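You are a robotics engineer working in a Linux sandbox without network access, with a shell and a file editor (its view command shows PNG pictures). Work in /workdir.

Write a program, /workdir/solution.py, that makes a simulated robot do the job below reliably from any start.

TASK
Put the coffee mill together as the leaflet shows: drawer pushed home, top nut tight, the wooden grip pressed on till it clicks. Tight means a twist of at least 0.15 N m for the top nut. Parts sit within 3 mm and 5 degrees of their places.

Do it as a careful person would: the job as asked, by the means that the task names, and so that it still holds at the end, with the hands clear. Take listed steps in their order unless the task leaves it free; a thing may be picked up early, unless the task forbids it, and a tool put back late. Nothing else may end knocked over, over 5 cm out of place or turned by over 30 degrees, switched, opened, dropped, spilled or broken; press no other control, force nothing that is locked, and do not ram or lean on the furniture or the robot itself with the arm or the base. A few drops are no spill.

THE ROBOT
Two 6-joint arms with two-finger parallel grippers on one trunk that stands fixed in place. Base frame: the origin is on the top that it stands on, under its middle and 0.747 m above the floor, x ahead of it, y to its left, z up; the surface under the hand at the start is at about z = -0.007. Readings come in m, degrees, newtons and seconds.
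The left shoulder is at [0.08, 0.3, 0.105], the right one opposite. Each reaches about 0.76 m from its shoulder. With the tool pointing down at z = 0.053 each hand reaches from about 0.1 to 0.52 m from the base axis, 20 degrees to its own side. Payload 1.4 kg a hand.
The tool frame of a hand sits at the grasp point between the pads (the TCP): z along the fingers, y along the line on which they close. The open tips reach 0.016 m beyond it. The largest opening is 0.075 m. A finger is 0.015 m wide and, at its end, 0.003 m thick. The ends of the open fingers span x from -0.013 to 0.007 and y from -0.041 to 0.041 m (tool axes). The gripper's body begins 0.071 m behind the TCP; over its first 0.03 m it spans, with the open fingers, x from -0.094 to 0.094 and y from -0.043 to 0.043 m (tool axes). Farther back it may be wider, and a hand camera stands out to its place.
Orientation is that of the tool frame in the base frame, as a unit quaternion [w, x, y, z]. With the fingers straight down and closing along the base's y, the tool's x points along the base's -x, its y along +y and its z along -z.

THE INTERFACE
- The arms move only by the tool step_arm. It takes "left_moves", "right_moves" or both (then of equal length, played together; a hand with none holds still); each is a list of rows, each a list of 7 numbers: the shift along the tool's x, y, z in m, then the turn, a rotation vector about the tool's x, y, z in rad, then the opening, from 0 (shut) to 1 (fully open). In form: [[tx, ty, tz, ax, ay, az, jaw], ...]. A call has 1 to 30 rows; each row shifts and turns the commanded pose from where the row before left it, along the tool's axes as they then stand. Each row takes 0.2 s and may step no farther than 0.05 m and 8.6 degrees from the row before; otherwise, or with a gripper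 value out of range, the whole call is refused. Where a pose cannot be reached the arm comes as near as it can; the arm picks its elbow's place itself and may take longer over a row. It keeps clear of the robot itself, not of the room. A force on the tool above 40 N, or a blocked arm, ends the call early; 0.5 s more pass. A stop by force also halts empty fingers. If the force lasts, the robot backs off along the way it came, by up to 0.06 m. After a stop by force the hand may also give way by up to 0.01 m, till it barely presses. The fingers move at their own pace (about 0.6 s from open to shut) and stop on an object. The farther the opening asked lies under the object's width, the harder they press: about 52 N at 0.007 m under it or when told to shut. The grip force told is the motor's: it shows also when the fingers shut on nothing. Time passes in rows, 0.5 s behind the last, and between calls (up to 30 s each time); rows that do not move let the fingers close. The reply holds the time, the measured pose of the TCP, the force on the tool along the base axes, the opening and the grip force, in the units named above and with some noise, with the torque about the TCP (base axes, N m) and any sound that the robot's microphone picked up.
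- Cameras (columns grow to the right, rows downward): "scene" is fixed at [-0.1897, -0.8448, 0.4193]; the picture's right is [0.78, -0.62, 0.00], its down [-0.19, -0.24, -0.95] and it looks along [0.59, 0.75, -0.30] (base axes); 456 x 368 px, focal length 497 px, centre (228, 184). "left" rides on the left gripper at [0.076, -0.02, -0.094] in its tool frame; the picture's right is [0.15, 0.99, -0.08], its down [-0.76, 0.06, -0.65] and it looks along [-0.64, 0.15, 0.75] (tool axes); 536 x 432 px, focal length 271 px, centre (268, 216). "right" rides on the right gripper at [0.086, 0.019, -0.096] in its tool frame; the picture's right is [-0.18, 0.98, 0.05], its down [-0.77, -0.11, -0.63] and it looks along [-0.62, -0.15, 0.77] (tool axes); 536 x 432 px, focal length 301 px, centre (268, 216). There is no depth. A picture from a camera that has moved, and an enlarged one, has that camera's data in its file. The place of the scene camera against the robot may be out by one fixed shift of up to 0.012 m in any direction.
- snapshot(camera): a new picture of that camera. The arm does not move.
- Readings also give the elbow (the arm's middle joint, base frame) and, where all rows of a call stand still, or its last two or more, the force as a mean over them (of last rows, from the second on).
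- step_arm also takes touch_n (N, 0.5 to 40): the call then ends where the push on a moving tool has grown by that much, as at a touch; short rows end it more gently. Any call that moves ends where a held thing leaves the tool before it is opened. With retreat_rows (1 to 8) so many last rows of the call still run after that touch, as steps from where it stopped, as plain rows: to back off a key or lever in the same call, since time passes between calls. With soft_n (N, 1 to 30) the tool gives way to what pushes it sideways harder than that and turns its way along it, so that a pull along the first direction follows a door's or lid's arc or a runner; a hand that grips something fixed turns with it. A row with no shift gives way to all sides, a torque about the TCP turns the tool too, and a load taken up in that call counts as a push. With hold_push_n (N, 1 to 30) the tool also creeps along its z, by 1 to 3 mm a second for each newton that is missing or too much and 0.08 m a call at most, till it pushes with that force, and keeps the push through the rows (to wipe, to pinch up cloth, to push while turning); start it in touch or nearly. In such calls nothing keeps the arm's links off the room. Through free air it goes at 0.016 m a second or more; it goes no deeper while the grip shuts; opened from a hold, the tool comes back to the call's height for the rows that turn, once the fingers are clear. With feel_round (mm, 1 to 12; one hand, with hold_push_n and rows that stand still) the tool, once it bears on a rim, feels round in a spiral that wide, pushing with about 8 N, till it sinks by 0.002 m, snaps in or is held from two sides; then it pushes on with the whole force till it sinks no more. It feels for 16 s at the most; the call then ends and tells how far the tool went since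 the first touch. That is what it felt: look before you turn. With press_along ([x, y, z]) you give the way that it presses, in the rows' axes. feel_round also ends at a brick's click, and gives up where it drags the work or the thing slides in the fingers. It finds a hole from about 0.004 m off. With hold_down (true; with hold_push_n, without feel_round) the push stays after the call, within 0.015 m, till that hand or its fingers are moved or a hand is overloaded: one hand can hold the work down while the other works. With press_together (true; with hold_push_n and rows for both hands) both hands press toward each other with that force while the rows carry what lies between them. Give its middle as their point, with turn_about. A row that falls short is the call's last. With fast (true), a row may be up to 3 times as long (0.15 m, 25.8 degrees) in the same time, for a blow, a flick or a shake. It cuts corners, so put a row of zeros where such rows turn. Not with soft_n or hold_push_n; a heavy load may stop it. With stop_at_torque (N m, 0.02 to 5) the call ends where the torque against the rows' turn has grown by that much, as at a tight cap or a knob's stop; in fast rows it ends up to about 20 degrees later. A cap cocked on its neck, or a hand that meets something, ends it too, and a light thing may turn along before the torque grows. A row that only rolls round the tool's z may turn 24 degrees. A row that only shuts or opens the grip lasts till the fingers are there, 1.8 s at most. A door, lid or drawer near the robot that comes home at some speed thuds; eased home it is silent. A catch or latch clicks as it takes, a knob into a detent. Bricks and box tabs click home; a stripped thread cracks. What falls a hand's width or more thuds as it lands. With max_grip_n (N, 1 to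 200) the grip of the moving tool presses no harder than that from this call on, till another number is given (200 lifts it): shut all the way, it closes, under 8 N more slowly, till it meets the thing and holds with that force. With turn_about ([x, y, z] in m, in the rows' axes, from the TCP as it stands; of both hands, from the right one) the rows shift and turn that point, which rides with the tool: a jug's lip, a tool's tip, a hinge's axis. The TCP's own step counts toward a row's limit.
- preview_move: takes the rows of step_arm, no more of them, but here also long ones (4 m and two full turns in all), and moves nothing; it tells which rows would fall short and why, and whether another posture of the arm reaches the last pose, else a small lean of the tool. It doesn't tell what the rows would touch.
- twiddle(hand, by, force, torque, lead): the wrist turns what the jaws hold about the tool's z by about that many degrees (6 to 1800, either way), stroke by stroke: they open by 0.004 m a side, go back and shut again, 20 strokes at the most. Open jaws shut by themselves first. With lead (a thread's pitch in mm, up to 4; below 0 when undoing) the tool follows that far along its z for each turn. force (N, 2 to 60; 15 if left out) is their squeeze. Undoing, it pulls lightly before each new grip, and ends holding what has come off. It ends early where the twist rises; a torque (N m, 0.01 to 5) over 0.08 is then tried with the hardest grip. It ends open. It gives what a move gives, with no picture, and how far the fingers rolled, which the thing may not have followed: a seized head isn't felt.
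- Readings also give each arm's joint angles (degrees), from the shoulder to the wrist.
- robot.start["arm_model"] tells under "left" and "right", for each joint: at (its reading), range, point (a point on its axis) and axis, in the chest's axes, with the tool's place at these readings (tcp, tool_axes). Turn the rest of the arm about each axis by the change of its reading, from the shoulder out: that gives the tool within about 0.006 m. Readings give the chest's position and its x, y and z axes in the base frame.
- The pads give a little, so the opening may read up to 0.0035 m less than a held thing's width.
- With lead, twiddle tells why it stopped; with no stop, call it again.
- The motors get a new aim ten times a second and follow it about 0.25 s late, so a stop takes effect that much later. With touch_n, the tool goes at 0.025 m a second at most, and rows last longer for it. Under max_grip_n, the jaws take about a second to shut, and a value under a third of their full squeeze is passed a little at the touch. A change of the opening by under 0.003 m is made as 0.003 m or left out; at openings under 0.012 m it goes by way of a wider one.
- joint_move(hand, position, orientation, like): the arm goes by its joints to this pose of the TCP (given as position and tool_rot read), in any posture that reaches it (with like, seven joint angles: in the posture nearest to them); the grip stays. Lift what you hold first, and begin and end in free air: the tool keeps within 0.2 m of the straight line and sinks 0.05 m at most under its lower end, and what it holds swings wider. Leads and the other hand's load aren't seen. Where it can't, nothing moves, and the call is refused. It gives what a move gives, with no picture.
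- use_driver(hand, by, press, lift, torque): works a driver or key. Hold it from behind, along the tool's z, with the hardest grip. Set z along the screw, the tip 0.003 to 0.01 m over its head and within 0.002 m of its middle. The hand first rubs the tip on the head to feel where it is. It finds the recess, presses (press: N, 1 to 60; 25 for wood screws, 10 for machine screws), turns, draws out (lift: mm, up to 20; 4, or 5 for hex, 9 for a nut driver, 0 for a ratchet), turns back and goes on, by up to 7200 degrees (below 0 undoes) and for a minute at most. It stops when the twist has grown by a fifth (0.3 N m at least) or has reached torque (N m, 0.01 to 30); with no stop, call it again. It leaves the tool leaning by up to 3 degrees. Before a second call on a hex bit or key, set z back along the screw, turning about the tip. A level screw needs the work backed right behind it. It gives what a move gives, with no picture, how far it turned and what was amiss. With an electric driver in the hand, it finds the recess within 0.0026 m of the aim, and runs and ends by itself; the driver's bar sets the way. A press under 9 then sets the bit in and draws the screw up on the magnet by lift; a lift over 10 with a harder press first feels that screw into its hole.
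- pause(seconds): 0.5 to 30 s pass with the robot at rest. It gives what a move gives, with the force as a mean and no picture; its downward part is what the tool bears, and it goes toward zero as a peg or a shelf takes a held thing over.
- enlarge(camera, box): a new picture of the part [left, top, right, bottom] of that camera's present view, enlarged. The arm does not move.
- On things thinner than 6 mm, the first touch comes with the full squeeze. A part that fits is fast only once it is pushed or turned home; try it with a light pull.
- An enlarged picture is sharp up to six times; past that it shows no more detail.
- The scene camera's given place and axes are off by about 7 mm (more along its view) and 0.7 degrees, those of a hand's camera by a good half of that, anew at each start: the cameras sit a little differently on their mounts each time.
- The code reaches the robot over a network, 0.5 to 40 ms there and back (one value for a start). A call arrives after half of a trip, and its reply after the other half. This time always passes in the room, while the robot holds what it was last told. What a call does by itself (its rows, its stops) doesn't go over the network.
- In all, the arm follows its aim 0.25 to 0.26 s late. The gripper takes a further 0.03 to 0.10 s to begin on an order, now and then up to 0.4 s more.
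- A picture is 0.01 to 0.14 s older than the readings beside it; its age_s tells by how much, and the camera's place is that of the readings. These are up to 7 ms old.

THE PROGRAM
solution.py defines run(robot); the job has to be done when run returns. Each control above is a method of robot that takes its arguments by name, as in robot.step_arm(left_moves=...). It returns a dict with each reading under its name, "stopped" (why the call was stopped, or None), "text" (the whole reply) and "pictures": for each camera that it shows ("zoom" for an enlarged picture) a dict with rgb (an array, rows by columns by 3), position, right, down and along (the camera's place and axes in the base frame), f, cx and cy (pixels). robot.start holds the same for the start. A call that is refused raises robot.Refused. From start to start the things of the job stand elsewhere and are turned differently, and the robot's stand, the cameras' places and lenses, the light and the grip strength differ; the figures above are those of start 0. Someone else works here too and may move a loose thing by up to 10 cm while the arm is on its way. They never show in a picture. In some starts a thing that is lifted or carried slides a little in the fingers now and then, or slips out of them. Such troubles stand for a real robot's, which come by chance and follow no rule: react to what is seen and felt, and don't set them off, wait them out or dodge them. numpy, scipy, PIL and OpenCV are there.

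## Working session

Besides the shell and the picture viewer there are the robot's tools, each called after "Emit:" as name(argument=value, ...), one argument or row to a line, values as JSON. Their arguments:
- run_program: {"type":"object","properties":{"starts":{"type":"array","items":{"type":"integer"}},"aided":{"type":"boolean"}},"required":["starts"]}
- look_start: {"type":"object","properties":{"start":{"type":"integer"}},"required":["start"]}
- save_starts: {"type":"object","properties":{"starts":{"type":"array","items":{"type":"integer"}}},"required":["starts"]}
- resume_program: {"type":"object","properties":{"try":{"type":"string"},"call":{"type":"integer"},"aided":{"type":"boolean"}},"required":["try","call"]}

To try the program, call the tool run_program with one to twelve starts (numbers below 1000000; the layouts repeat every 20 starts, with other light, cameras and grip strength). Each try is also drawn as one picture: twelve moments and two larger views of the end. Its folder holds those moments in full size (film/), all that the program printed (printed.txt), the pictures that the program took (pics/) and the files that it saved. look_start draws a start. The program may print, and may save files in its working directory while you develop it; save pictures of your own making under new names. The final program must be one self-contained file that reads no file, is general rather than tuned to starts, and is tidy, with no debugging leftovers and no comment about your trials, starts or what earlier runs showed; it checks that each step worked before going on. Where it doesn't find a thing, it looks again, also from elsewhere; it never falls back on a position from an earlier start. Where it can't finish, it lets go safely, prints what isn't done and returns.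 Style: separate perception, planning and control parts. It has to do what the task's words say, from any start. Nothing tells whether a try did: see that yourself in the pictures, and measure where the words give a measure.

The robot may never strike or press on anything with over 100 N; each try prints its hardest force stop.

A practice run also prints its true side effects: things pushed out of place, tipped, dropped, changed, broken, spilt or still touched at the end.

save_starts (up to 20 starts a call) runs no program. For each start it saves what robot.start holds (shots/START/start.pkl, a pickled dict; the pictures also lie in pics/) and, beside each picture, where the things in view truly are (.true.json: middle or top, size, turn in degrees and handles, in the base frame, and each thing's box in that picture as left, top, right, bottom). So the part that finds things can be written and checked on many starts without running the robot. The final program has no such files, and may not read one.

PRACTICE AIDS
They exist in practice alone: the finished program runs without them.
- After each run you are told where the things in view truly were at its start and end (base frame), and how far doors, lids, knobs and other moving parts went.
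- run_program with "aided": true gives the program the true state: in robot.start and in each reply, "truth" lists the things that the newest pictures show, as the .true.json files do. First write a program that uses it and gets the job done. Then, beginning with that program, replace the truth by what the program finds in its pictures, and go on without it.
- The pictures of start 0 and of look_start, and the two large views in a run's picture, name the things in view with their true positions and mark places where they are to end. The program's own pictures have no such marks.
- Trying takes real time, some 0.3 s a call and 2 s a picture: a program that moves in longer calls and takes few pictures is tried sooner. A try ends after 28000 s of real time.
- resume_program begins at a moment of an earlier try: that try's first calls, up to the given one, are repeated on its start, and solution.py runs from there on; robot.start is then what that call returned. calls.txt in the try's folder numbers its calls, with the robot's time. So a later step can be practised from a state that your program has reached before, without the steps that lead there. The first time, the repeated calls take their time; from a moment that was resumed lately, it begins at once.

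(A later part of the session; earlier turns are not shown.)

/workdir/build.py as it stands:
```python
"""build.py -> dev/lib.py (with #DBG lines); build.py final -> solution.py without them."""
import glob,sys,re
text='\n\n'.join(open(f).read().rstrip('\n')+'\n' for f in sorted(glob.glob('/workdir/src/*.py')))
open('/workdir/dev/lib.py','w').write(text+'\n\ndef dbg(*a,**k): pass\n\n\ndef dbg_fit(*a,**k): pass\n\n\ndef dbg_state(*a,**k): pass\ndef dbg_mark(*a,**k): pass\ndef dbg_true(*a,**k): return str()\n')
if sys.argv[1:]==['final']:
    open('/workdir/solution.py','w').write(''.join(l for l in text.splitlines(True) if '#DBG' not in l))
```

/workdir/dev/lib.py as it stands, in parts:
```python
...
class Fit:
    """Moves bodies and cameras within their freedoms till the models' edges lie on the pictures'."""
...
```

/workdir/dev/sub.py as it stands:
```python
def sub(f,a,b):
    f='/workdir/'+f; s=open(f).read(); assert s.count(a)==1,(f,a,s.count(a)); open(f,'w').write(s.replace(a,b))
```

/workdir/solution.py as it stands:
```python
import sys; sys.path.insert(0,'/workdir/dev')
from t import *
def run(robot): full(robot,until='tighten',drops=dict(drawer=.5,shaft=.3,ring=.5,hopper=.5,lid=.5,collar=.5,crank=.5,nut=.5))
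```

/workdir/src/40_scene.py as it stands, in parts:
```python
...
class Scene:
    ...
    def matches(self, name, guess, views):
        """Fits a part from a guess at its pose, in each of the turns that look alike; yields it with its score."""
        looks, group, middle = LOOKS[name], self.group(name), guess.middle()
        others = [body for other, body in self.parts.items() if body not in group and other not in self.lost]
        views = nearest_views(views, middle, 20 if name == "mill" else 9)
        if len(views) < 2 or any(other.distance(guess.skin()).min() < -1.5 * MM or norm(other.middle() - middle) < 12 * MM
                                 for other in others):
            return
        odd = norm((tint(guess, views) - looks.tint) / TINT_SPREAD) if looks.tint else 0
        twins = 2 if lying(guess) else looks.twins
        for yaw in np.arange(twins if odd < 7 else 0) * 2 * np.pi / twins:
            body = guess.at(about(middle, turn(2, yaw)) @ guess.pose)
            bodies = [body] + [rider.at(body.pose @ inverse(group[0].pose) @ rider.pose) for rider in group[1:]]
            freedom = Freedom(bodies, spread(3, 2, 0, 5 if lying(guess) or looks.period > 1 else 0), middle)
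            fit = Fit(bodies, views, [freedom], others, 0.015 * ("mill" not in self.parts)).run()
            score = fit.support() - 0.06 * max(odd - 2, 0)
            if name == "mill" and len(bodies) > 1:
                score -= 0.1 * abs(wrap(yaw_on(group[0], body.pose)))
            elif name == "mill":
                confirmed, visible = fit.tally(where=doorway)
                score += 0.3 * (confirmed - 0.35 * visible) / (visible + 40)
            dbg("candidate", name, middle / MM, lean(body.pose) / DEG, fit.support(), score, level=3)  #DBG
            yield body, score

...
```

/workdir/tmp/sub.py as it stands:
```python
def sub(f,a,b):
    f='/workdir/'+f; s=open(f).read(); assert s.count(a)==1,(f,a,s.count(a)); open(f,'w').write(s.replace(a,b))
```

```bash
cd /workdir && cat src/50_planning.py
```

```text
# ---------------------------------------------------------------------------
# Planning: clearance, routes and viewpoints
# ---------------------------------------------------------------------------

FINGER_POINTS = np.array([(x, y, z) for z in (16, 9, 2, -11, -22, -34, -46)
                          for x in np.linspace(7, np.interp(-z, (-16, 11, 34, 46), (-10, -28, -58, -94)), 2 + (16 - z) // 15)
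                          for y in (0, np.interp(-z, (-16, 11, 46), (3, 6, 21)))]) * MM
HAND_BALLS = np.array([(x, y, -70, 22) for x in (-84, -58, -32, -6) for y in (-45, -15, 15, 45)]
                      + [(-44, 0, z, 37) for z in (-110, -145, -180)] + [(-82, 0, -100, 26), (10, 0, -118, 14),
                                                                         (45, 0, -113, 16)]) * MM
TRUNK_BALLS = np.array([(-0.12 * z, 0, z, 0.058) for z in np.arange(0, 0.7, 0.05)])
FAR = 0.06  # clearances beyond this count as this


def joint_room(q):
    """How far the joints stay from their limits; negative or NaN where they can't get there."""
    return np.minimum(q - JOINT_MIN, JOINT_MAX - q).min(-1)


def arm_balls(arm, q):
    """Balls (centre and radius) that cover an arm, but for its fingers."""
    joints = apply(arm.calibration.base, arm_points(q))
    shares = [(0, s) for s in (0.4, 0.6, 0.8)] + [(1, s) for s in np.linspace(0, 1, 6)] + [(2, 0.6)]
    links = np.stack([joints[..., k, :] * (1 - s) + joints[..., k + 1, :] * s for k, s in shares], -2)
    wrist_motor = joints[..., 3:, :] - 0.065 * (turn(2, q[..., 0]) @ turn(1, q[..., 1:4].sum(-1)))[..., None, :3, 0]
    camera = apply(arm.calibration.mount, [0, 0, -13 * MM])
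    hand = apply(arm.pose_at(q), np.vstack([HAND_BALLS[:, :3], camera]))
    return as_balls(np.concatenate([links, wrist_motor, hand], -2),
                    np.r_[np.full(len(shares), 0.05), 0.048, HAND_BALLS[:, 3], 0.023])


def as_balls(points, radii=0.0):
    return np.concatenate([points, np.broadcast_to(radii, points.shape[:-1])[..., None]], -1)


def finger_balls(arm, q, gap):
    one = FINGER_POINTS + [0, gap / 2, 0]
    return as_balls(apply(arm.pose_at(q), np.vstack([one, one * [1, -1, 1]])))


def cover(arm, q, gap):
    """Balls that cover a whole arm."""
    return np.concatenate([arm_balls(arm, q), finger_balls(arm, q, gap)[..., ::3, :] + [0, 0, 0, 3 * MM]], -2)


def apart(balls, others):
    """For each row of balls, the least distance to any of the other balls."""
    others = np.reshape(others, (-1, 4))
    gaps = (cdist(balls[..., :3].reshape(-1, 3), others[:, :3]) - others[:, 3]).min(1)
    return (gaps.reshape(balls.shape[:-1]) - balls[..., 3]).min(-1)


def nearest(bodies, balls):
    """For each row of balls, the least distance to any of the bodies."""
    points, radii = balls[..., :3], balls[..., 3]
    out = np.full(points.shape[:-1], FAR)
    for body in bodies:
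        corners = body.corners()
        beyond = np.maximum(corners.min(0) - points, points - corners.max(0)).max(-1)
        near = beyond - radii < np.minimum(out.min(-1, keepdims=True), FAR / 2)
        if near.any():
            out[near] = np.minimum(out[near], body.distance(points[near]) - radii[near])
    return out.min(-1)


def shortfall(value, least, enough):
    """A cost that is 0 where there is enough of something, 1 at the least that will do and infinite below it."""
    return np.where(value >= least, np.maximum(enough - value, 0) / (enough - least), np.inf)


def posture_cost(q):
    """What it costs for joints to be near their limits, or for the arm to reach far; worst of the first axis."""
    reach = norm(tool_pose(q)[..., :2, 3], axis=-1).max(0)
    return 1.8 * shortfall(joint_room(q).min(0), 4 * DEG, 16 * DEG) + np.fmax(reach - 0.42, 0) / 0.08


def cheapest(options):
    return min(options, key=lambda option: option.cost, default=None)


def distance_from_site(sites, points):
    """How far some points are from the ground that the mill, its drawer and the hand behind that need."""
    local = apply(inverse(sites), points) / MM
    lane = np.where(local[..., 2] > 14, 155, 100)
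    beyond = [np.abs(local[..., :2]) - 64, np.stack([np.abs(local[..., 0]) - 35, np.abs(local[..., 1] + lane) - lane], -1)]
    return norm(np.maximum(beyond, 0), axis=-1).min((0, 2)) * MM


@contextlib.contextmanager
def supposing(thing, attribute, value):
    """Plans as if something were otherwise."""
    real = getattr(thing, attribute)
    setattr(thing, attribute, value)
    try:
        yield
    finally:
        setattr(thing, attribute, real)


class Planner:
    """Finds postures and routes that keep an arm clear of everything."""

    def __init__(self, scene, arms):
        self.scene, self.arms = scene, list(arms)
        self.random = np.random.default_rng(1)
        self.whim = 0.0  # how much chance goes into the choices, so that one that keeps failing isn't repeated
        postures = self.random.uniform(np.array([-110, -45, 30, 10, -75, -110]) * DEG,
                                       np.array([110, 60, 140, 82, 75, 110]) * DEG, (150000, 6))
        tools = tool_pose(postures)
        sound = (tools[:, 2, 2] < -0.2) & (np.abs(tools[:, 2, 3] - 0.12) < 0.18) & (norm(tools[:, :2, 3], axis=1) > 0.16)
        self.postures, self.tools = postures[sound], tools[sound]

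    def other(self, arm):
        return next(other for other in self.arms if other is not arm)

    def clearance(self, arm, q, gap=None, load=None, part=None):
        """Least distance of the arm from all else, for each posture; `load` is a body posed in the tool frame.

        With `part`, the hand is about to take or place that part: the fingers may then come close to things,
        the load may touch what it goes on, and the other arm is taken to make way.
        """
        solid, tips = arm_balls(arm, q), finger_balls(arm, q, arm.gap if gap is None else gap)
        bodies = [body for body in self.scene.parts.values() if body not in (arm.load, part)]
        slack = 0 if part is None else 3 * MM
        out = np.minimum(nearest(bodies + [part] * (load is None and slack > 0), solid), nearest(bodies, tips) + slack)
        if load is not None:
            carried = as_balls(apply(arm.pose_at(q), load.skin()))
            passed = [body for body in bodies if not slack or body not in self.scene.stack]
            out = np.minimum(out, nearest(passed, carried))
            tips = np.concatenate([tips, carried], -2)
        balls = np.concatenate([solid, tips], -2)
        room = self.scene.room.distance(balls[..., :3])
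        above_table = balls[..., 2] + 3 * slack * (balls[..., 3] == 0)
        other = self.other(arm)
        robot = [TRUNK_BALLS, *([(*a.shoulder[:2], z, radius) for z in (0.03, 0.11)]
                                for a, radius in ((arm, 0.065), (other, 0.11)))]
        if part is None:
            robot.append(cover(other, other.q, other.gap))
        moving = np.concatenate([solid[:, 3:], tips[:, ::3]], -2)
        folded = norm(moving[:, 8:, None, :3] - solid[:, None, :3, :3], axis=-1) - moving[:, 8:, 3:] - solid[0, 0, 3]
        return np.min([out, (np.minimum(room, above_table) - balls[..., 3]).min(1), apart(moving, np.vstack(robot)),
                       folded.min((1, 2))], axis=0)

    def route(self, arm, goal, margin=18 * MM):
        """Joint waypoints to a posture; near its two ends the route may be as tight as they are."""
        load = None if arm.load is None else arm.load.at(arm.hold)
        ends = np.array([arm.q, goal])
        if not joint_room(goal) > 0:
            raise Trouble(f"a pose is out of the {arm.side} arm's reach")
        tight = self.clearance(arm, ends, load=load) - 1.5 * MM
        weights = np.array([1, 1, 1, 0.6, 0.5, 0.3])

        def free(a, b):
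            q = np.linspace(a, b, 2 + int(norm((b - a) * weights) / (2 * DEG)))
            need = np.minimum(margin, (tight + 0.06 * norm((q[:, None] - ends) * weights, axis=-1)).min(1))
            return all(np.all(self.clearance(arm, q[k::4], load=load) >= need[k::4]) for k in (0, 2, 1, 3) if k < len(q))

        if free(*ends):
            return [goal]
        raised = arm.joints_at(lifted(arm.pose_at(ends)[:, None], np.array([0.04, 0.09, 0.15]))).reshape(-1, 6)
        nodes = np.vstack([ends, raised[np.isfinite(raised).all(1)]])
        known = {}
        for scatter in (0.15, 0.3, 0.5, 0.8):
            fresh = (ends[0] + self.random.uniform(-0.1, 1.1, (120, 1)) * (ends[1] - ends[0])
                     + self.random.normal(size=(120, 6)) * scatter - np.array([0, 0.5, 0.3, 0, 0, 0]) * scatter)
            nodes = np.vstack([nodes, fresh])
            nodes[2:] = np.clip(nodes[2:], JOINT_MIN + 5 * DEG, JOINT_MAX - 5 * DEG)
            costs = cdist(nodes * weights, nodes * weights) + 0.05
            shut = self.clearance(arm, nodes, load=load) < np.r_[-1, -1, np.full(len(nodes) - 2, margin)]
            costs[shut] = costs[:, shut] = 0
            for _ in range(120):
                for (i, j), is_free in known.items():
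                    costs[i, j] = costs[j, i] = costs[i, j] * is_free
                before = dijkstra(costs, indices=1, return_predecessors=True)[1]
                if before[0] < 0:
                    break
                chain = [0]
                while chain[-1] != 1:
                    chain.append(before[chain[-1]])
                for pair in itertools.pairwise(chain):
                    if pair not in known:
                        known[pair] = free(*nodes[list(pair)])
                if all(known[pair] for pair in itertools.pairwise(chain)):
                    return list(nodes[chain[1:]])
        raise Trouble(f"no free way for the {arm.side} arm")

    def viewpoint(self, arm, points, distance, elevation, merit=None, blockers=(), keep_off=None, floor=0.06):
        """A free posture from which the hand's camera sees the points.

        `merit` rates the directions from the points to the camera; the arm stays away from the balls `keep_off`
        and above the height `floor`.
        """
        cameras = arm.calibration.base @ self.tools @ arm.calibration.mount
        middle = np.mean(points, axis=0)
        local, offset = apply(inverse(cameras), middle), cameras[:, :3, 3] - middle
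        across, down = (local[:, :2] / np.maximum(local[:, 2:], 1e-6)).T
        score = (-((norm(offset, axis=1) - distance) / 0.08) ** 2
                 - ((np.arcsin(unit(offset)[:, 2]) - elevation) / (18 * DEG)) ** 2
                 - 0.3 * norm(self.postures - arm.q, axis=1) + (merit(unit(offset)) if merit else 0))
        score -= 40 * (np.maximum(np.abs(across) - 0.5, 0) + np.maximum(np.abs(down + 0.25) - 0.2, 0)).clip(max=1)
        score += self.random.uniform(0, 2 * self.whim, len(score))
        best, best_score = None, -np.inf
        for batch in np.argsort(-score)[:6000].reshape(-1, 20):
            if score[batch[0]] < best_score:
                break
            balls = cover(arm, self.postures[batch], arm.opening)
            good = (balls[..., 2] - balls[..., 3])[:, 3:].min(1) > floor
            if keep_off is not None:
                good &= apart(balls, keep_off) > 0.04
            if good.any():
                good &= self.clearance(arm, self.postures[batch]) > 22 * MM
            for k in batch[good]:
                score[k] -= 12 * np.mean(np.any([body.hides(points, cameras[k, :3, 3]) for body in blockers], axis=0))
                if score[k] > best_score:
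                    best, best_score = k, score[k]
        if best is None:
            raise Trouble(f"no place for the {arm.side} camera to look from")
        dbg("viewpoint", best_score, level=2)  #DBG
        return self.postures[best]

    def effort(self, arm, paths, gap, part, least=4 * MM):
        """What each of some tool paths to a part costs an arm."""
        q = arm.joints_at(paths.swapaxes(0, 1))
        costs = posture_cost(q) + self.random.uniform(0, self.whim, len(paths))
        live = np.isfinite(costs)
        if live.any():
            space = np.min([self.clearance(arm, some[live], gap, part=part) for some in q], axis=0)
            costs[live] += 2.2 * shortfall(space, least, 3 * least + 3 * MM)
        return costs

    def reach(self, paths, grasps, part):
        """Of some tool paths to a part, one for each of the grasps, the best as a transfer of the bare tool, or None."""
        totals = {arm: grasps.costs + self.effort(arm, paths, grasps.width, part) for arm in self.arms}
        return cheapest(Transfer(arm, grasps.tools[total.argmin()], grasps.width, paths[total.argmin()], total.min())
                        for arm, total in totals.items() if np.isfinite(total.min()))

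    def taking(self, arm, body, grasps, least=1.5 * MM):
        tools = body.pose @ grasps.tools
        paths = np.stack([lifted(tools, hover_height(body, tools)), tools], 1)
        return self.effort(arm, paths, opening_for(grasps.width), body, least)

    def transfer(self, body, grasps, ways, way_costs=0.0):
        """The best arm, grasp and way, or None. A way lists the part's poses from free air to its place."""
        found = []
        for arm in [arm for arm in self.arms if arm.load is body] or self.arms:
            if arm.load is body:
                grasps = Grasps(inverse(arm.hold)[None], np.zeros(1), grasps.width)
            puts = arm.joints_at(ways.swapaxes(0, 1)[:, :, None] @ grasps.tools)
            costs = grasps.costs + np.reshape(way_costs, (-1, 1)) + posture_cost(puts)
            if arm.load is not body:
                live = np.isfinite(costs).any(0)
                costs[:, live] += self.taking(arm, body, replace(grasps, tools=grasps.tools[live]))
            order = np.argsort(costs, axis=None)[:min(200, np.isfinite(costs).sum())]
            for way, grasp in zip(*np.unravel_index(order, costs.shape)):
                load = body.at(inverse(grasps.tools[grasp]))
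                if self.clearance(arm, puts[:, way, grasp], grasps.width + 8 * MM, load, body).min() > 3 * MM:
                    found.append(Transfer(arm, grasps.tools[grasp], grasps.width, ways[way], costs[way, grasp]))
                    break
        return cheapest(found)

    def fitting(self, name):
        """The transfer that brings a part to its place on the mill, or None."""
        body = self.scene.parts[name]
        return self.transfer(body, grasps_for(name, body), *ways_for(name, self.scene.parts))

    def push(self):
        """The fingertips' way behind the drawer's knob, from well clear of it to just beyond home."""
        options, parts = pushers(), self.scene.parts
        out = drawer_out(parts["mill"], parts["drawer"].pose)
        paths = drawer_pose(parts["mill"], [out + 24, out + 8, -6], [8, 0, 0]) @ options.tools[:, None]
        return self.reach(paths, options, parts["drawer"])

    def clamp(self):
        options, parts = clamps(self.scene.parts["crank"]), self.scene.parts
        paths = parts["crank"].pose @ options.tools[:, None] @ lifted(np.eye(4), np.array([-40 * MM, 0]))
        return self.reach(paths, options, parts["grip"])

    def nut_work(self):
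        """How to turn the nut and hold the crank back, so that the crank's end stays where it is easy to reach."""
        mill, crank, nut = (self.scene.parts[name] for name in ("mill", "crank", "nut"))
        found = []
        for arm, side, pitch in itertools.product(self.arms, np.array([0, -15, 15]) * DEG, np.array([30, 36]) * DEG):
            helper, yaw = self.other(arm), heading(arm.shoulder - nut.middle()) + side
            q = arm.joints_at(nut_tools(nut, yaw + STROKE, pitch))
            cost = posture_cost(q) + (abs(side) + 3 * pitch - 90 * DEG) / (60 * DEG)
            if not np.isfinite(cost) or self.clearance(arm, q, opening_for(24 * MM), part=nut).min() < 5 * MM:
                continue
            swept = cover(arm, q, opening_for(24 * MM))
            for azimuth in heading(helper.shoulder - nut.middle()) + np.arange(-45, 46, 10) * DEG:
                post = post_tools(mill, azimuth)
                post_q = helper.joints_at(post)
                total = cost + posture_cost(post_q) + shortfall(abs(wrap(azimuth - heading(crank.pose[:3, 0]))), 17 * DEG, 25 * DEG)
                if np.isfinite(total):
                    total += (2 * shortfall(apart(cover(helper, post_q, 0), swept).min(), 8 * MM, 30 * MM)
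                              + shortfall(self.clearance(helper, post_q, 0, part=crank).min(), 6 * MM, 20 * MM))
                if np.isfinite(total):
                    found.append(NutWork(arm, yaw, pitch, post, azimuth, total))
        return cheapest(found)

    def site(self, fixed):
        """Where the mill should stand, and the names of the parts in the way there; `fixed` ones have to stay."""
        mill = self.scene.parts["mill"]
        grid = np.meshgrid(np.arange(0.255, 0.42, 0.015), np.arange(-0.12, 0.13, 0.015), 0, ALL_ROUND)
        sites = np.concatenate([[mill.pose], (shift(np.stack(grid[:3], -1)) @ turn(2, grid[3])).reshape(-1, 4, 4)])
        reach = np.max([norm(sites[:, :2, 3] - arm.shoulder[:2], axis=1) for arm in self.arms], axis=0)
        costs = np.maximum(reach - 0.39, 0) / 0.025 + norm(sites[:, :2, 3] - mill.pose[:2, 3], axis=1) / 0.3
        costs[1:] += 1.6 + np.abs(wrap(heading(sites[1:, :3, 0]) - heading(mill.pose[:3, 0]))) / np.pi
        costs += shortfall(self.scene.room.distance(apply(sites, mill.shape.skin)).min(1), 18 * MM, 50 * MM)
        live = np.isfinite(costs)
        with supposing(self.scene, "parts", {}):
            costs[live] += np.min([sum(self.effort(arm, lane_tools(mill.at(sites[live, None]), up), 0, mill.at(shift(-UP)), least)
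                                       for up, least in ((0, 5 * MM), (45, 14 * MM))) for arm in self.arms], axis=0)
        crowding = {name: 1.2 * np.minimum(shortfall(distance_from_site(sites, body.skin()), 16 * MM, 45 * MM), 1)
                    for name, body in self.scene.parts.items() if body not in self.scene.stack}
        costs += sum(some * (1 + 9 * (name in fixed) * some ** 4) for name, some in crowding.items())
        best = np.inf, None, []
        for k in np.argsort(costs)[:40]:
            if costs[k] < best[0] - 0.3:
                names = sorted((name for name in crowding if self.hinders(name, mill.at(sites[k]))), key="drawer".__eq__)
                total = costs[k] + sum(20 if name in fixed else 1.2 - crowding[name][k] for name in names)
                best = min(best, (total, sites[k], names), key=lambda option: option[0])
        if best[1] is None:
            raise Trouble("no place where the mill could be worked on")
        dbg("site", best[1][:3, 3] / MM, heading(best[1][:3, 0]) / DEG, "cost", best[0], costs[0], best[2])  #DBG
        return best[1:]

    def hinders(self, name, mill):
        """Whether a part would be in the way of a mill and its drawer, or too near it to be taken."""
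        body, hopper = self.scene.parts[name], self.scene.parts["hopper"]
        space = distance_from_site(mill.pose[None], body.skin())[0]
        if space < 16 * MM or space > 0.1 or name == "holder":
            return space < 16 * MM
        tower = {"mill": mill}
        if name not in ("drawer", "shaft", "ring", "hopper"):
            tower["hopper"] = hopper.at(stacked(mill, [SEATED["hopper"] + 10])[0, 0])
        with supposing(self.scene, "parts", tower):
            return min(self.taking(arm, body, grasps_for(name, body), 5 * MM).min() for arm in self.arms) > 2.2

    def mill_move(self, site):
        """The transfer that brings the mill to its site, turned as nearly right as one grasp allows."""
        mill = self.scene.parts["mill"]
        ways = lifted((site @ turn(2, ALL_ROUND))[:, None], np.array([25 * MM, 0]))
        return self.transfer(mill, grasps_for("mill", mill), ways, 2 * np.abs(wrap(ALL_ROUND)) + 2 * (ALL_ROUND > 0))

    def aside(self, name, site):
        """The transfer that sets a part down clear of the mill's site, where it is easy to take."""
        body, mill = self.scene.parts[name], self.scene.parts["mill"]
        tip = min(RESTS[name], key=lambda tip: abs(tip * DEG - lean(body.pose)))
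        resting = body.at(turn(1, min(tip, 110) * DEG))  # what is upside down is tipped onto its side
        resting.pose = shift(-resting.middle() * [1, 1, 0]) @ settled(resting)
        radius = norm(resting.skin()[:, :2], axis=1).max()
        spots = ground_cells(np.array([[0.1, -0.6], [0.5, 0.61]]), 0.02).reshape(-1, 3)
        others = np.vstack([other.skin() for other in self.scene.parts.values() if other is not body])
        space = np.min([cdist(spots[:, :2], others[:, :2]).min(1), distance_from_site(shift(-spots) @ site, [[0, 0, 0]]),
                        self.scene.room.bare(spots)], axis=0) - radius
        reach = np.min([norm(spots[:, :2] - arm.shoulder[:2], axis=1) for arm in self.arms], axis=0)
        costs = (2 * shortfall(space, 12 * MM, 60 * MM) + ((reach - 0.3) / 0.09) ** 2
                 + norm(spots[:, :2] - body.middle()[:2], axis=1) / 0.3)
        found = []
        for _ in range(10):
            k = costs.argmin()
            if costs[k] >= min([move.cost - 1 for move in found], default=np.inf):
                break
            poses = shift(spots[k]) @ turn(2, ALL_ROUND[::2]) @ resting.pose
            follow_up = []
            for pose in poses[:1] if name in ROUND and not tip else poses:
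                with supposing(mill, "pose", site), supposing(body, "pose", pose), supposing(self, "arms", self.empty_handed()):
                    follow_up.append(getattr(self.fitting(name), "cost", 8))
            ways = lifted(poses[:, None], np.array([30 * MM, 0]))
            moves = (self.transfer(body, grasps, ways, costs[k] + np.array(follow_up))
                     for grasps in (grasps_for(name, body), *spare_grasps(name, body)))
            move = next(filter(None, moves), None)
            found += [move] if move else []
            costs[norm(spots - spots[k], axis=1) < 0.07] = np.inf
        return cheapest(found)

    def empty_handed(self):
        arms = [copy.copy(arm) for arm in self.arms]
        for arm in arms:
            arm.load = None
        return arms
```

```bash
cd /workdir && cat src/60_control.py; cat dev/t.py
```

```text
# ---------------------------------------------------------------------------
# Control: moving soft, sticky joints
#
# A joint only moves once its aim is a dead band ahead of it, so every aim is
# led by that much in the sense in which the joint has to go. Slow aims make a
# joint stick and jump; small corrections are therefore given as short pulses.
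# ---------------------------------------------------------------------------

DEAD_BAND = np.array([0.45, 0.4, 0.45, 0.6, 0.85, 0.6]) * DEG
DEAD_BAND_PER_LOAD = np.array([0, 0.09, 0.1, 0.5, 0.5, 0]) * DEG  # per N m of gravity torque
DROOP = np.array([0, -0.02, 0.05, 0.1, 0.55, 0]) * DEG  # per N m of gravity torque
STIFFNESS = np.array([80.0, 80.0, 80.0, 15.0, 15.0, 15.0])  # N m per radian
ROW_SHIFT, ROW_TURN, ROWS_PER_CALL = 0.048, 8.3 * DEG, 30
PULSE_SCATTER = np.array([0.14, 0.18, 0.22, 0.12, 0.1, 0.1]) * DEG
SHOULDER = np.eye(6)[1]
STAND = shift([0, 0, 2 * MM]) @ turn(1, -1.1 * DEG)  # the base frame against the table, till that is measured


def read_pose(side, reply):
    pose = shift(reply[f"{side}_position"])
    pose[:3, :3] = Rotation.from_quat(np.roll(reply[f"{side}_tool_rot"], -1)).as_matrix()
    return pose


def read_joints(side, reply):
    """The joint readings, refined by the tool's pose, which is told more finely."""
    sense = -SIDES[side]
    told = (np.delete(reply[f"{side}_joint angles"], 2) - [0, 0, 0, 0, 90, 0]) * [sense, 1, 1, 1, sense, sense] * DEG
    tool = tool_pose(told)
    weights = np.repeat([9, 0.8], 3)
    miss = pose_error(tool, inverse(ARM_BASES[side]) @ read_pose(side, reply), tool[:3, 3]) * weights
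    slopes = jacobian(told, tool[:3, 3]) * weights[:, None]
    return told + np.linalg.solve(slopes.T @ slopes + np.eye(6), slopes.T @ miss)


def told_camera_pose(picture):
    pose = shift(picture["position"])
    axes = np.column_stack([picture[key] for key in ("right", "down", "along")])
    pose[:3, :3] = Rotation.from_matrix(axes).as_matrix()
    return pose


def paced(start, end, speed):
    """Joint angles, one set per row, that ease from start to end at a share of the top speed."""
    poses = tool_pose(np.linspace(start, end, 9))
    steps = np.array([to_twist(step) for step in inverse(poses[:-1]) @ poses[1:]])
    rows = 8 * max(norm(steps[:, :3], axis=1).max() / ROW_SHIFT, norm(steps[:, 3:], axis=1).max() / ROW_TURN)
    share = np.linspace(0, 1, int(1.5 * rows / speed) + 3)[1:, None]
    return start + (end - start) * share ** 2 * (3 - 2 * share)


class Arm:
    """What the program knows of one arm: where it is and what it was last told."""

    def __init__(self, side, start):
        self.side = side
        mount = inverse(read_pose(side, start)) @ told_camera_pose(start["pictures"][side])
        self.calibration = Calibration(side, STAND @ ARM_BASES[side], mount)
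        self.read = self.aim = read_joints(side, start)
        self.rounding = np.eye(4)  # from the aim to the pose that the rows add up to
        self.anchored = False  # whether the aim is exactly known
        self.play = np.zeros(6)  # on which side of its backlash each joint rests
        self.sense = np.zeros(6)  # on which side of its dead band each aim lies
        self.friction = np.ones(6)  # this arm's dead bands against the usual ones
        self.boost = np.full((2, 6), 0.6 * DEG)  # what a pulse needs beyond the dead band, down and up
        self.weight, self.force = 0.0, np.zeros(3)  # what the tool has to carry, and to push with
        self.gap = self.opening = start[f"{side}_grip_width"]
        self.load, self.hold = None, np.eye(4)  # the held body and its pose in the tool frame
        self.way = []  # the tool poses by which it has come in from free air

    @property
    def q(self):
        return self.calibration.joints(self.read, self.play)

    @property
    def tool(self):
        return self.pose_at(self.q)

    @property
    def shoulder(self):
        return self.calibration.base[:3, 3]

    @property
    def jaw(self):
        return float(np.clip(self.opening / FULL_GAP, 0, 1))

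    def pose_at(self, q):
        return self.calibration.base @ tool_pose(q)

    def joints_at(self, pose):
        return joints_for(inverse(self.calibration.base) @ pose)

    def slopes(self, point):
        """How each joint moves a point that rides on the tool, and turns the tool."""
        base = self.calibration.base
        return np.kron(np.eye(2), base[:3, :3]) @ jacobian(self.q, apply(inverse(base), point))

    def load_torques(self, q):
        return (self.force + self.weight * UP) @ jacobian(q, apply(tool_pose(q), PAD))[:3]

    def dead_band(self, q):
        return self.friction * (DEAD_BAND + DEAD_BAND_PER_LOAD * np.abs(gravity_torques(q) - self.load_torques(q)))

    def aim_for(self, q, sense):
        read = q - self.calibration.errors[:6]
        read += q - self.calibration.joints(read, np.where(sense, sense, self.play))
        return read + sense * self.dead_band(q) - DROOP * gravity_torques(q) + self.load_torques(q) / STIFFNESS

    def aims_along(self, path):
        """The aims that lead the joints along a path."""
        aims, self.sense = [], np.zeros(6)
        for before, q in itertools.pairwise([self.q, *path]):
            self.sense = np.clip(self.sense + (q - before) / (0.15 * DEG), -1, 1)
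            aims.append(self.aim_for(q, self.sense))
        return aims

    def rows(self, aims):
        """Rows to a tenth of a millimetre, whose rounding errors don't add up."""
        rows, told = [], tool_pose(self.aim) @ self.rounding
        for goal in tool_pose(np.array(aims)):
            twist = to_twist(inverse(told) @ goal)
            for pose in between(told, goal, 1 + int(max(norm(twist[:3]) / ROW_SHIFT, norm(twist[3:]) / ROW_TURN))):
                rows.append([*to_twist(inverse(told) @ pose).round(4).tolist(), self.jaw])
                told = told @ from_twist(rows[-1])
        self.aim, self.rounding = aims[-1], inverse(goal) @ told
        return rows

    def update(self, reply):
        read = read_joints(self.side, reply)
        change = (read - self.read) * (np.abs(read - self.read) > 0.08 * DEG)
        self.play = np.where(np.abs(change) > 2 * DEG, self.sense, np.clip(self.play + change / BACKLASH, -1, 1))
        self.read, self.gap = read, reply[f"{self.side}_grip_width"]
        if self.load is not None:
            self.load.pose = self.tool @ self.hold

    def unload(self):
        self.load, self.hold, self.weight = None, np.eye(4), 0.0

    def learn(self):
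        """After a move through free air, corrects the dead bands by where the joints came to rest."""
        band, lag = self.dead_band(self.q), self.aim - self.aim_for(self.q, self.sense)
        dbg("learn", self.side[0], lag / DEG, self.sense, self.friction * 10, "w %.1f" % np.linalg.lstsq((jacobian(self.q, apply(tool_pose(self.q), PAD))[2] / STIFFNESS * (abs(self.sense) == 1))[:, None], lag, rcond=None)[0][0], level=4)  #DBG
        surprise = np.clip(self.sense * lag / band, -0.5, 0.5) * (np.abs(self.sense) == 1)
        self.friction = np.clip(self.friction * (1 + 0.1 * surprise), 0.6, 1.7)


class Rig:
    """The robot's two arms and hand cameras."""

    def __init__(self, robot):
        self.robot = robot
        self.arms = [Arm(side, robot.start) for side in SIDES]
        self.reply = robot.start
        self.clicks = 0  # how many the microphone has picked up

    def send(self, aims, **options):
        """Plays one list of joint aims per arm; all motions come down to this."""
        rows = {arm: arm.rows(some) for arm, some in aims.items()}
        count = max(map(len, rows.values()))
        for arm, some in rows.items():
            some += [[0.0] * 6 + [arm.jaw]] * (count - len(some))
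        for first in range(0, count, ROWS_PER_CALL):
            moves = {f"{arm.side}_moves": some[first:first + ROWS_PER_CALL] for arm, some in rows.items()}
            self.reply = self.robot.step_arm(**moves, **options)
            self.clicks += len(re.findall(r"heard:.*(snap|click)", self.reply["text"]))
            stopped = self.reply["stopped"] or "short by" in self.reply["text"] and "stopped short"
            if stopped:
                break
        for arm in self.arms:
            arm.update(self.reply)
        if stopped:
            for arm in self.arms:
                arm.aim, arm.anchored = arm.read, False
            raise Trouble(f"an arm was {stopped}")

    def anchor(self, arm):
        """Sends an arm in free air to where it is, so that its aim is known: at the start, and after a stop."""
        pose = ARM_BASES[arm.side] @ tool_pose(arm.read)
        quaternion = np.roll(Rotation.from_matrix(pose[:3, :3]).as_quat(), 1)
        with contextlib.suppress(self.robot.Refused):
            self.reply = self.robot.joint_move(hand=arm.side, position=pose[:3, 3].tolist(), orientation=quaternion.tolist(),
                                               like=list(self.reply[f"{arm.side}_joint angles"]))
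            arm.aim, arm.rounding, arm.anchored = arm.read, np.eye(4), True
            arm.update(self.reply)
        dbg("anchor", arm.side, arm.anchored)  #DBG

    def drive(self, paths, **options):
        if not all(np.all((path > JOINT_MIN - 3 * DEG) & (path < JOINT_MAX + 3 * DEG)) for path in paths.values()):
            raise Trouble("a pose is out of reach")
        self.send({arm: arm.aims_along(path) for arm, path in paths.items()}, **options)
        dbg_state(self, paths)  #DBG

    def travel(self, routes, speed=0.9):
        """Takes one arm or both through free air, by way of some joint waypoints."""
        self.drive({arm: np.vstack([paced(a, b, speed) for a, b in itertools.pairwise([arm.q, *route])])
                    for arm, route in routes.items()})
        for arm, route in routes.items():
            arm.learn() if arm.anchored else self.anchor(arm)
            if norm(arm.tool[:3, 3] - arm.pose_at(route[-1])[:3, 3]) > 0.03:
                raise Trouble(f"the {arm.side} arm didn't get where it was sent")

    def slide(self, arm, pose, step=6 * MM):
        """Moves the tool straight to a pose, by so much a row; what it holds turns about its own origin."""
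        twist = to_twist(inverse(arm.tool) @ pose)
        count = 1 + int(max(norm(twist[:3]), 0.08 * norm(twist[3:])) / step)
        self.drive({arm: arm.joints_at(between(arm.tool @ arm.hold, pose @ arm.hold, count) @ inverse(arm.hold))})

    def withdraw(self, arm):
        """Backs the tool out alongside the way by which it came in."""
        while len(arm.way) > 1:
            (outer, inner), arm.way = arm.way[-2:], arm.way[:-1]
            leg = unit(outer[:3, 3] - inner[:3, 3])
            left = (outer - arm.tool)[:3, 3] @ leg
            if left > 0:
                self.slide(arm, shift(left * leg) @ arm.tool @ from_twist(to_twist(inverse(inner) @ outer) * [0, 0, 0, 1, 1, 1]), 9 * MM)

    def pulse(self, arm, nudge):
        """Kicks some joints on by a little, and learns how hard a kick each one needs."""
        before, arm.sense = arm.q, np.sign(nudge)
        side = (nudge > 0).astype(int), np.arange(6)
        peak = arm.aim_for(before + nudge, arm.sense) + arm.sense * arm.boost[side] + 0.3 * nudge
        self.send({arm: [peak, arm.aim_for(before + nudge, np.zeros(6))]})
        short = (before + nudge - arm.q) * arm.sense
        dbg("pulse", nudge / DEG * 10, (arm.q - before) / DEG * 10, arm.boost[side] / DEG * 10, level=4)  #DBG
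        gain = np.where(short > 0.7 * np.abs(nudge), 0.22 * DEG, np.clip(0.5 * short, -0.25 * DEG, 0.15 * DEG))
        arm.boost[side] = np.clip(arm.boost[side] + gain, -0.2 * DEG, 1.5 * DEG)

    def trim(self, arm, pose, point, tolerance, tries=12, on_arc=False):
        """Nudges as few joints as will do, till a point on the tool and its turn are within tolerance.

        With `on_arc`, the arc on which the shoulder swings that point counts as the vertical.
        """
        rider = apply(inverse(pose), point)
        for count in range(tries):
            here = apply(arm.tool, rider)
            slopes, measure = arm.slopes(here), np.eye(6)
            if on_arc:
                measure[:2, 2] = -slopes[:2, 1] / slopes[2, 1]
            miss = measure @ pose_error(arm.tool, pose, here) / tolerance
            slopes = measure @ slopes / tolerance[:, None]
            dbg("trim", count, miss * tolerance / [MM, MM, MM, DEG, DEG, DEG], level=2)  #DBG
            if np.abs(miss).max() < 1:
                return True
            choices = []
            for chosen in list(itertools.product((0, 1), repeat=6))[1:]:
                nudge = np.linalg.lstsq(slopes * chosen, miss, rcond=1e-6)[0] * chosen
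                choices.append((norm(miss - slopes @ nudge) ** 2 + norm(slopes * chosen * PULSE_SCATTER) ** 2, nudge))
            nudge = min(choices, key=lambda choice: choice[0])[1]
            if np.abs(nudge).max() > 1.5 * DEG:
                self.drive({arm: np.linspace(arm.q, arm.q + nudge, 3)[1:]})
            else:
                self.pulse(arm, nudge)
        return False

    def relax(self, arm):
        """Takes the aim back to where the arm is, so that it pushes on nothing."""
        arm.force = np.zeros(3)
        self.drive({arm: np.array([arm.q] * 2)})

    def set_gap(self, arm, opening, squeeze=200):
        arm.opening = opening
        self.drive({arm: np.array([arm.q] * (3 if opening else 6))}, max_grip_n=squeeze)

    def twist(self, arm):
        """The torque that works against a clockwise turn about the vertical, with the joints' friction."""
        return self.reply[f"{arm.side}_wrist_torque"][2]

    def view(self, arm, picture=None):
        return View(picture or self.robot.start["pictures"][arm.side], arm.calibration, arm.read, arm.play, arm.gap)

    def sees(self, arm, points):
        whole = self.view(arm)
        pixels, depth = whole.project(np.array([points]))
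        return np.mean((sample(whole.open_area(), pixels) == 255) & (depth > 0) & (depth < 0.5)) > 0.4

    def look(self, arm, points=None):
        """A picture from a hand's camera; with points, an enlarged one of just those."""
        if points is None:
            return self.view(arm, self.robot.snapshot(camera=arm.side)["pictures"][arm.side])
        whole = self.view(arm)
        pixels = np.clip(whole.project(points)[0], 0, whole.size)
        half = whole.size * np.clip((np.ptp(pixels, axis=0) / whole.size).max() * 1.1 + 0.06, 1 / 6, 1) / 2
        middle = np.clip((pixels.min(0) + pixels.max(0)) / 2, half, whole.size - half)
        box = np.r_[middle - half, middle + half].round().astype(int).tolist()
        return self.view(arm, self.robot.enlarge(camera=arm.side, box=box)["pictures"]["zoom"])
import harness as H, lib, traceback, time
from lib import *
from harness import dbg,dbg_mark,rel
def start(robot,resume=None): return H.begin(robot,resume)
def dropper(drops):
    enter=Handler.enter
    def f(s,arm,way,opening=None):
        name=s.scene.name_of(arm.load) if arm.load is not None else None
        if name not in drops: return enter(s,arm,way,opening)
        share=drops.pop(name); route=s.planner.route(arm,arm.joints_at(way[0]))
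        path=np.vstack([paced(a,b,.9) for a,b in itertools.pairwise([arm.q,*route])]); k=int(share*len(path)); path=path[:k+3]
        rows=arm.rows(arm.aims_along(path))
        for r in rows[-4:]: r[6]=min(1,(arm.gap+.012)/.075)
        for i in range(0,len(rows),30): s.rig.reply=s.rig.robot.step_arm(**{arm.side+'_moves':rows[i:i+30]})
        arm.update(s.rig.reply); dbg('TEXT dropped',name,arm.load.pose[:3,3]/MM); s.rig.set_gap(arm,0)
        raise Trouble('dropped')
    Handler.enter=f
def full(robot,resume=None,until=None,attempts=None,drops=None):
    if drops: dropper(dict(drops))
    P,job=H.begin(robot,resume); t0=time.time()
    if attempts: lib.ATTEMPTS=attempts
    try:
        if job is None: job=Assembly(P); job.survey(); job.title=job.steps()[0][0]
        for a in job.arms: a.anchored=getattr(a,'anchored',False)
        job.planner.whim=0
        steps=job.steps(); k=[s[0] for s in steps].index(job.title)
        if resume and job.count: job.recover()
        for s in steps[k:]:
            if until and until in s[0]: job.title=s[0]; dbg_mark(job,s[0]); return
            job.attempt(*s)
        job.finish(); print('DONE')
    except Trouble as e: print('GAVE UP',job.title,e)
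    except Exception: print(traceback.format_exc()[-900:])
    finally: print(P.n,'calls %.0fs'%(time.time()-t0))
```

```bash
cd /workdir && cat > tmp/e.py <<'EOF'
from sub import sub
sub('src/40_scene.py','''            fit = Fit(bodies, views, [freedom], others, 0.015 * ("mill" not in self.parts)).run()
''','''            try:
                fit = Fit(bodies, views, [freedom], others, 0.015 * ("mill" not in self.parts)).run()
            except Trouble:
                continue
''')
EOF
./py tmp/e.py && python3 build.py final && python3 -m pyflakes solution.py; wc solution.py; cat src/00_head.py; du -sh runs; df -h /workdir | tail -1
```

```text
  2817  16722 139942 solution.py
"""Assembles the coffee mill with two soft arms and their hand cameras."""

import contextlib
import copy
import itertools
import re
from dataclasses import dataclass, field, replace

import cv2
import numpy as np
from numpy.linalg import norm
from scipy import ndimage, sparse
from scipy.sparse.csgraph import connected_components, dijkstra
from scipy.spatial import ConvexHull
from scipy.spatial.distance import cdist
from scipy.spatial.transform import Rotation


class Trouble(Exception):
    """A step can't be done, or didn't work."""
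7.0G	runs
/dev/vda        252G   10G   72G  13% /
python3.13: No module named pyflakes
```

Emit:
run_program(
  starts=[107,108],
)

```text
start 107: the program ran to its end; ended at 1778 s after 1037 calls; force stops 0; side effects: none; picture: runs/040_start107/film.png
truly, at the start (base frame, m): mill body middle [0.307, 0.004, 0.048], turned 113.0 degrees; mill drawer middle [0.207, 0.168, 0.014], turned -102.0 degrees; burr shaft middle [0.488, -0.168, 0.072], turned 68.0 degrees; ring burr middle [0.389, 0.221, 0.007], turned 63.0 degrees; copper hopper middle [0.287, 0.345, 0.027], turned 92.0 degrees; hopper lid middle [0.521, 0.355, 0.008], turned -163.0 degrees; thrust collar middle [0.592, -0.248, 0.002], turned -60.0 degrees; crank middle [0.457, -0.307, 0.011], turned -160.0 degrees; top nut middle [0.412, 0.038, 0.006], turned 18.0 degrees; crank grip middle [0.319, -0.124, 0.009], turned 2.0 degrees; tube cap middle [0.376, 0.406, 0.006], turned -44.0 degrees; tube cap middle [0.446, 0.432, 0.006], turned -79.0 degrees; burr holder middle [0.488, -0.168, 0.009], turned -103.0 degrees; tube cap middle [0.303, 0.44, 0.006], turned -87.0 degrees; tube cap middle [0.517, 0.468, 0.006], turned -81.0 degrees; tube cap middle [0.328, 0.5, 0.006], turned -80.0 degrees
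truly, at the end (base frame, m): mill body middle [0.277, 0.012, 0.048], turned -45.0 degrees; mill drawer middle [0.267, 0.003, 0.026], turned -45.0 degrees; copper hopper middle [0.277, 0.01, 0.115], turned 33.0 degrees; hopper lid middle [0.277, 0.01, 0.151], turned 107.0 degrees; thrust collar middle [0.614, -0.201, 0.002], turned -61.0 degrees; crank middle [0.457, -0.307, 0.011], turned -160.0 degrees; top nut middle [0.412, 0.038, 0.006], turned 18.0 degrees; crank grip middle [0.319, -0.124, 0.009], turned 2.0 degrees; tube cap middle [0.303, 0.44, 0.006], turned -87.0 degrees; tube cap middle [0.376, 0.406, 0.006], turned -44.0 degrees; tube cap middle [0.328, 0.5, 0.006], turned -80.0 degrees; tube cap middle [0.446, 0.432, 0.006], turned -79.0 degrees; burr holder middle [0.488, -0.168, 0.009], turned -103.0 degrees; tube cap middle [0.517, 0.468, 0.006], turned -81.0 degrees; scrap tray middle [0.48, -0.596, 0.015], turned -54.0 degrees
To push the drawer home: an arm was stopped short.
To put the collar on: the collar isn't where it was.
To put the collar on: can't find the collar.
To put the collar on: can't find the collar.
To put the collar on: can't find the collar.
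To put the collar on: neither arm can get at it.
To put the collar on: neither arm can get at it.
To put the collar on: neither arm can get at it.
To put the collar on: neither arm can get at it.
To put the collar on: neither arm can get at it.
Giving up: it didn't work in 9 attempts.
Not done: put the collar on; put the crank on; put the nut on; tighten the nut; put the grip on; press the grip till it clicks; check that the drawer is home.

start 108: the program ran to its end; ended at 1704 s after 874 calls; force stops 0; side effects: cm drawer is still touched; picture: runs/040_start108/film.png
truly, at the start (base frame, m): mill body middle [0.237, -0.314, 0.049], turned -89.0 degrees; mill drawer middle [0.194, 0.008, 0.015], turned 127.0 degrees; burr shaft middle [0.381, -0.353, 0.073], turned 108.0 degrees; ring burr middle [0.323, -0.55, 0.008], turned 47.0 degrees; copper hopper middle [0.378, -0.025, 0.028], turned 158.0 degrees; hopper lid middle [0.301, -0.133, 0.008], turned -150.0 degrees; thrust collar middle [0.397, -0.263, 0.002], turned -60.0 degrees; crank middle [0.082, -0.582, 0.011], turned 143.0 degrees; top nut middle [0.18, -0.481, 0.006], turned 48.0 degrees; crank grip middle [0.393, -0.434, 0.009], turned -117.0 degrees; burr holder middle [0.381, -0.353, 0.009], turned -94.0 degrees; tube cap middle [0.345, 0.197, 0.006], turned -87.0 degrees; tube cap middle [0.407, 0.181, 0.006], turned -114.0 degrees; leaflet middle [0.567, -0.243, 0.139], turned -89.0 degrees; leaflet middle [0.554, 0.388, 0.139], turned -87.0 degrees; dose stand middle [0.302, 0.41, 0.018], turned -75.0 degrees
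truly, at the end (base frame, m): mill body middle [0.242, -0.047, 0.062], turned 172.0 degrees; mill drawer middle [0.251, 0.02, 0.057], turned 171.0 degrees; burr shaft middle [0.381, -0.353, 0.073], turned 108.0 degrees; ring burr middle [0.323, -0.55, 0.008], turned 47.0 degrees; copper hopper middle [0.286, -0.441, 0.028], turned -21.0 degrees; hopper lid middle [0.246, -0.302, 0.008], turned -150.0 degrees; thrust collar middle [0.397, -0.263, 0.002], turned -60.0 degrees; crank middle [0.082, -0.582, 0.011], turned 143.0 degrees; top nut middle [0.18, -0.481, 0.006], turned 48.0 degrees; crank grip middle [0.393, -0.434, 0.009], turned -117.0 degrees; tube cap middle [0.189, 0.111, 0.006], turned -129.0 degrees; tube cap middle [0.312, 0.139, 0.006], turned -73.0 degrees; tube cap middle [0.373, 0.102, 0.006], turned -31.0 degrees; tube cap middle [0.28, 0.193, 0.006], turned -87.0 degrees; tube cap middle [0.345, 0.197, 0.006], turned -87.0 degrees; tube cap middle [0.407, 0.181, 0.006], turned -114.0 degrees
To put the drawer in: an arm was stopped in row 4 (right hand): the held thing left the tool; the commanded pose is now the measured one.
To put the drawer in: neither arm can get at it.
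To put the drawer in: neither arm can get at it.
To put the drawer in: can't find the holder.
To put the drawer in: neither arm can get at it.
To put the drawer in: neither arm can get at it.
To push the drawer home: the drawer isn't where it was.
To push the drawer home: the mill has shifted.
To push the drawer home: the mill has shifted.
To push the drawer home: the drawer has shifted.
To push the drawer home: the drawer has shifted.
To push the drawer home: the drawer doesn't show in the hand as it should.
To push the drawer home: no free way for the right arm.
To push the drawer home: no free way for the right arm.
To push the drawer home: no free way for the right arm.
Giving up: it didn't work in 9 attempts.
Not done: push the drawer home; put the shaft on; put the ring on; put the hopper on; put the lid on; put the collar on; put the crank on; put the nut on; tighten the nut; put the grip on; press the grip till it clicks; check that the drawer is home.
```

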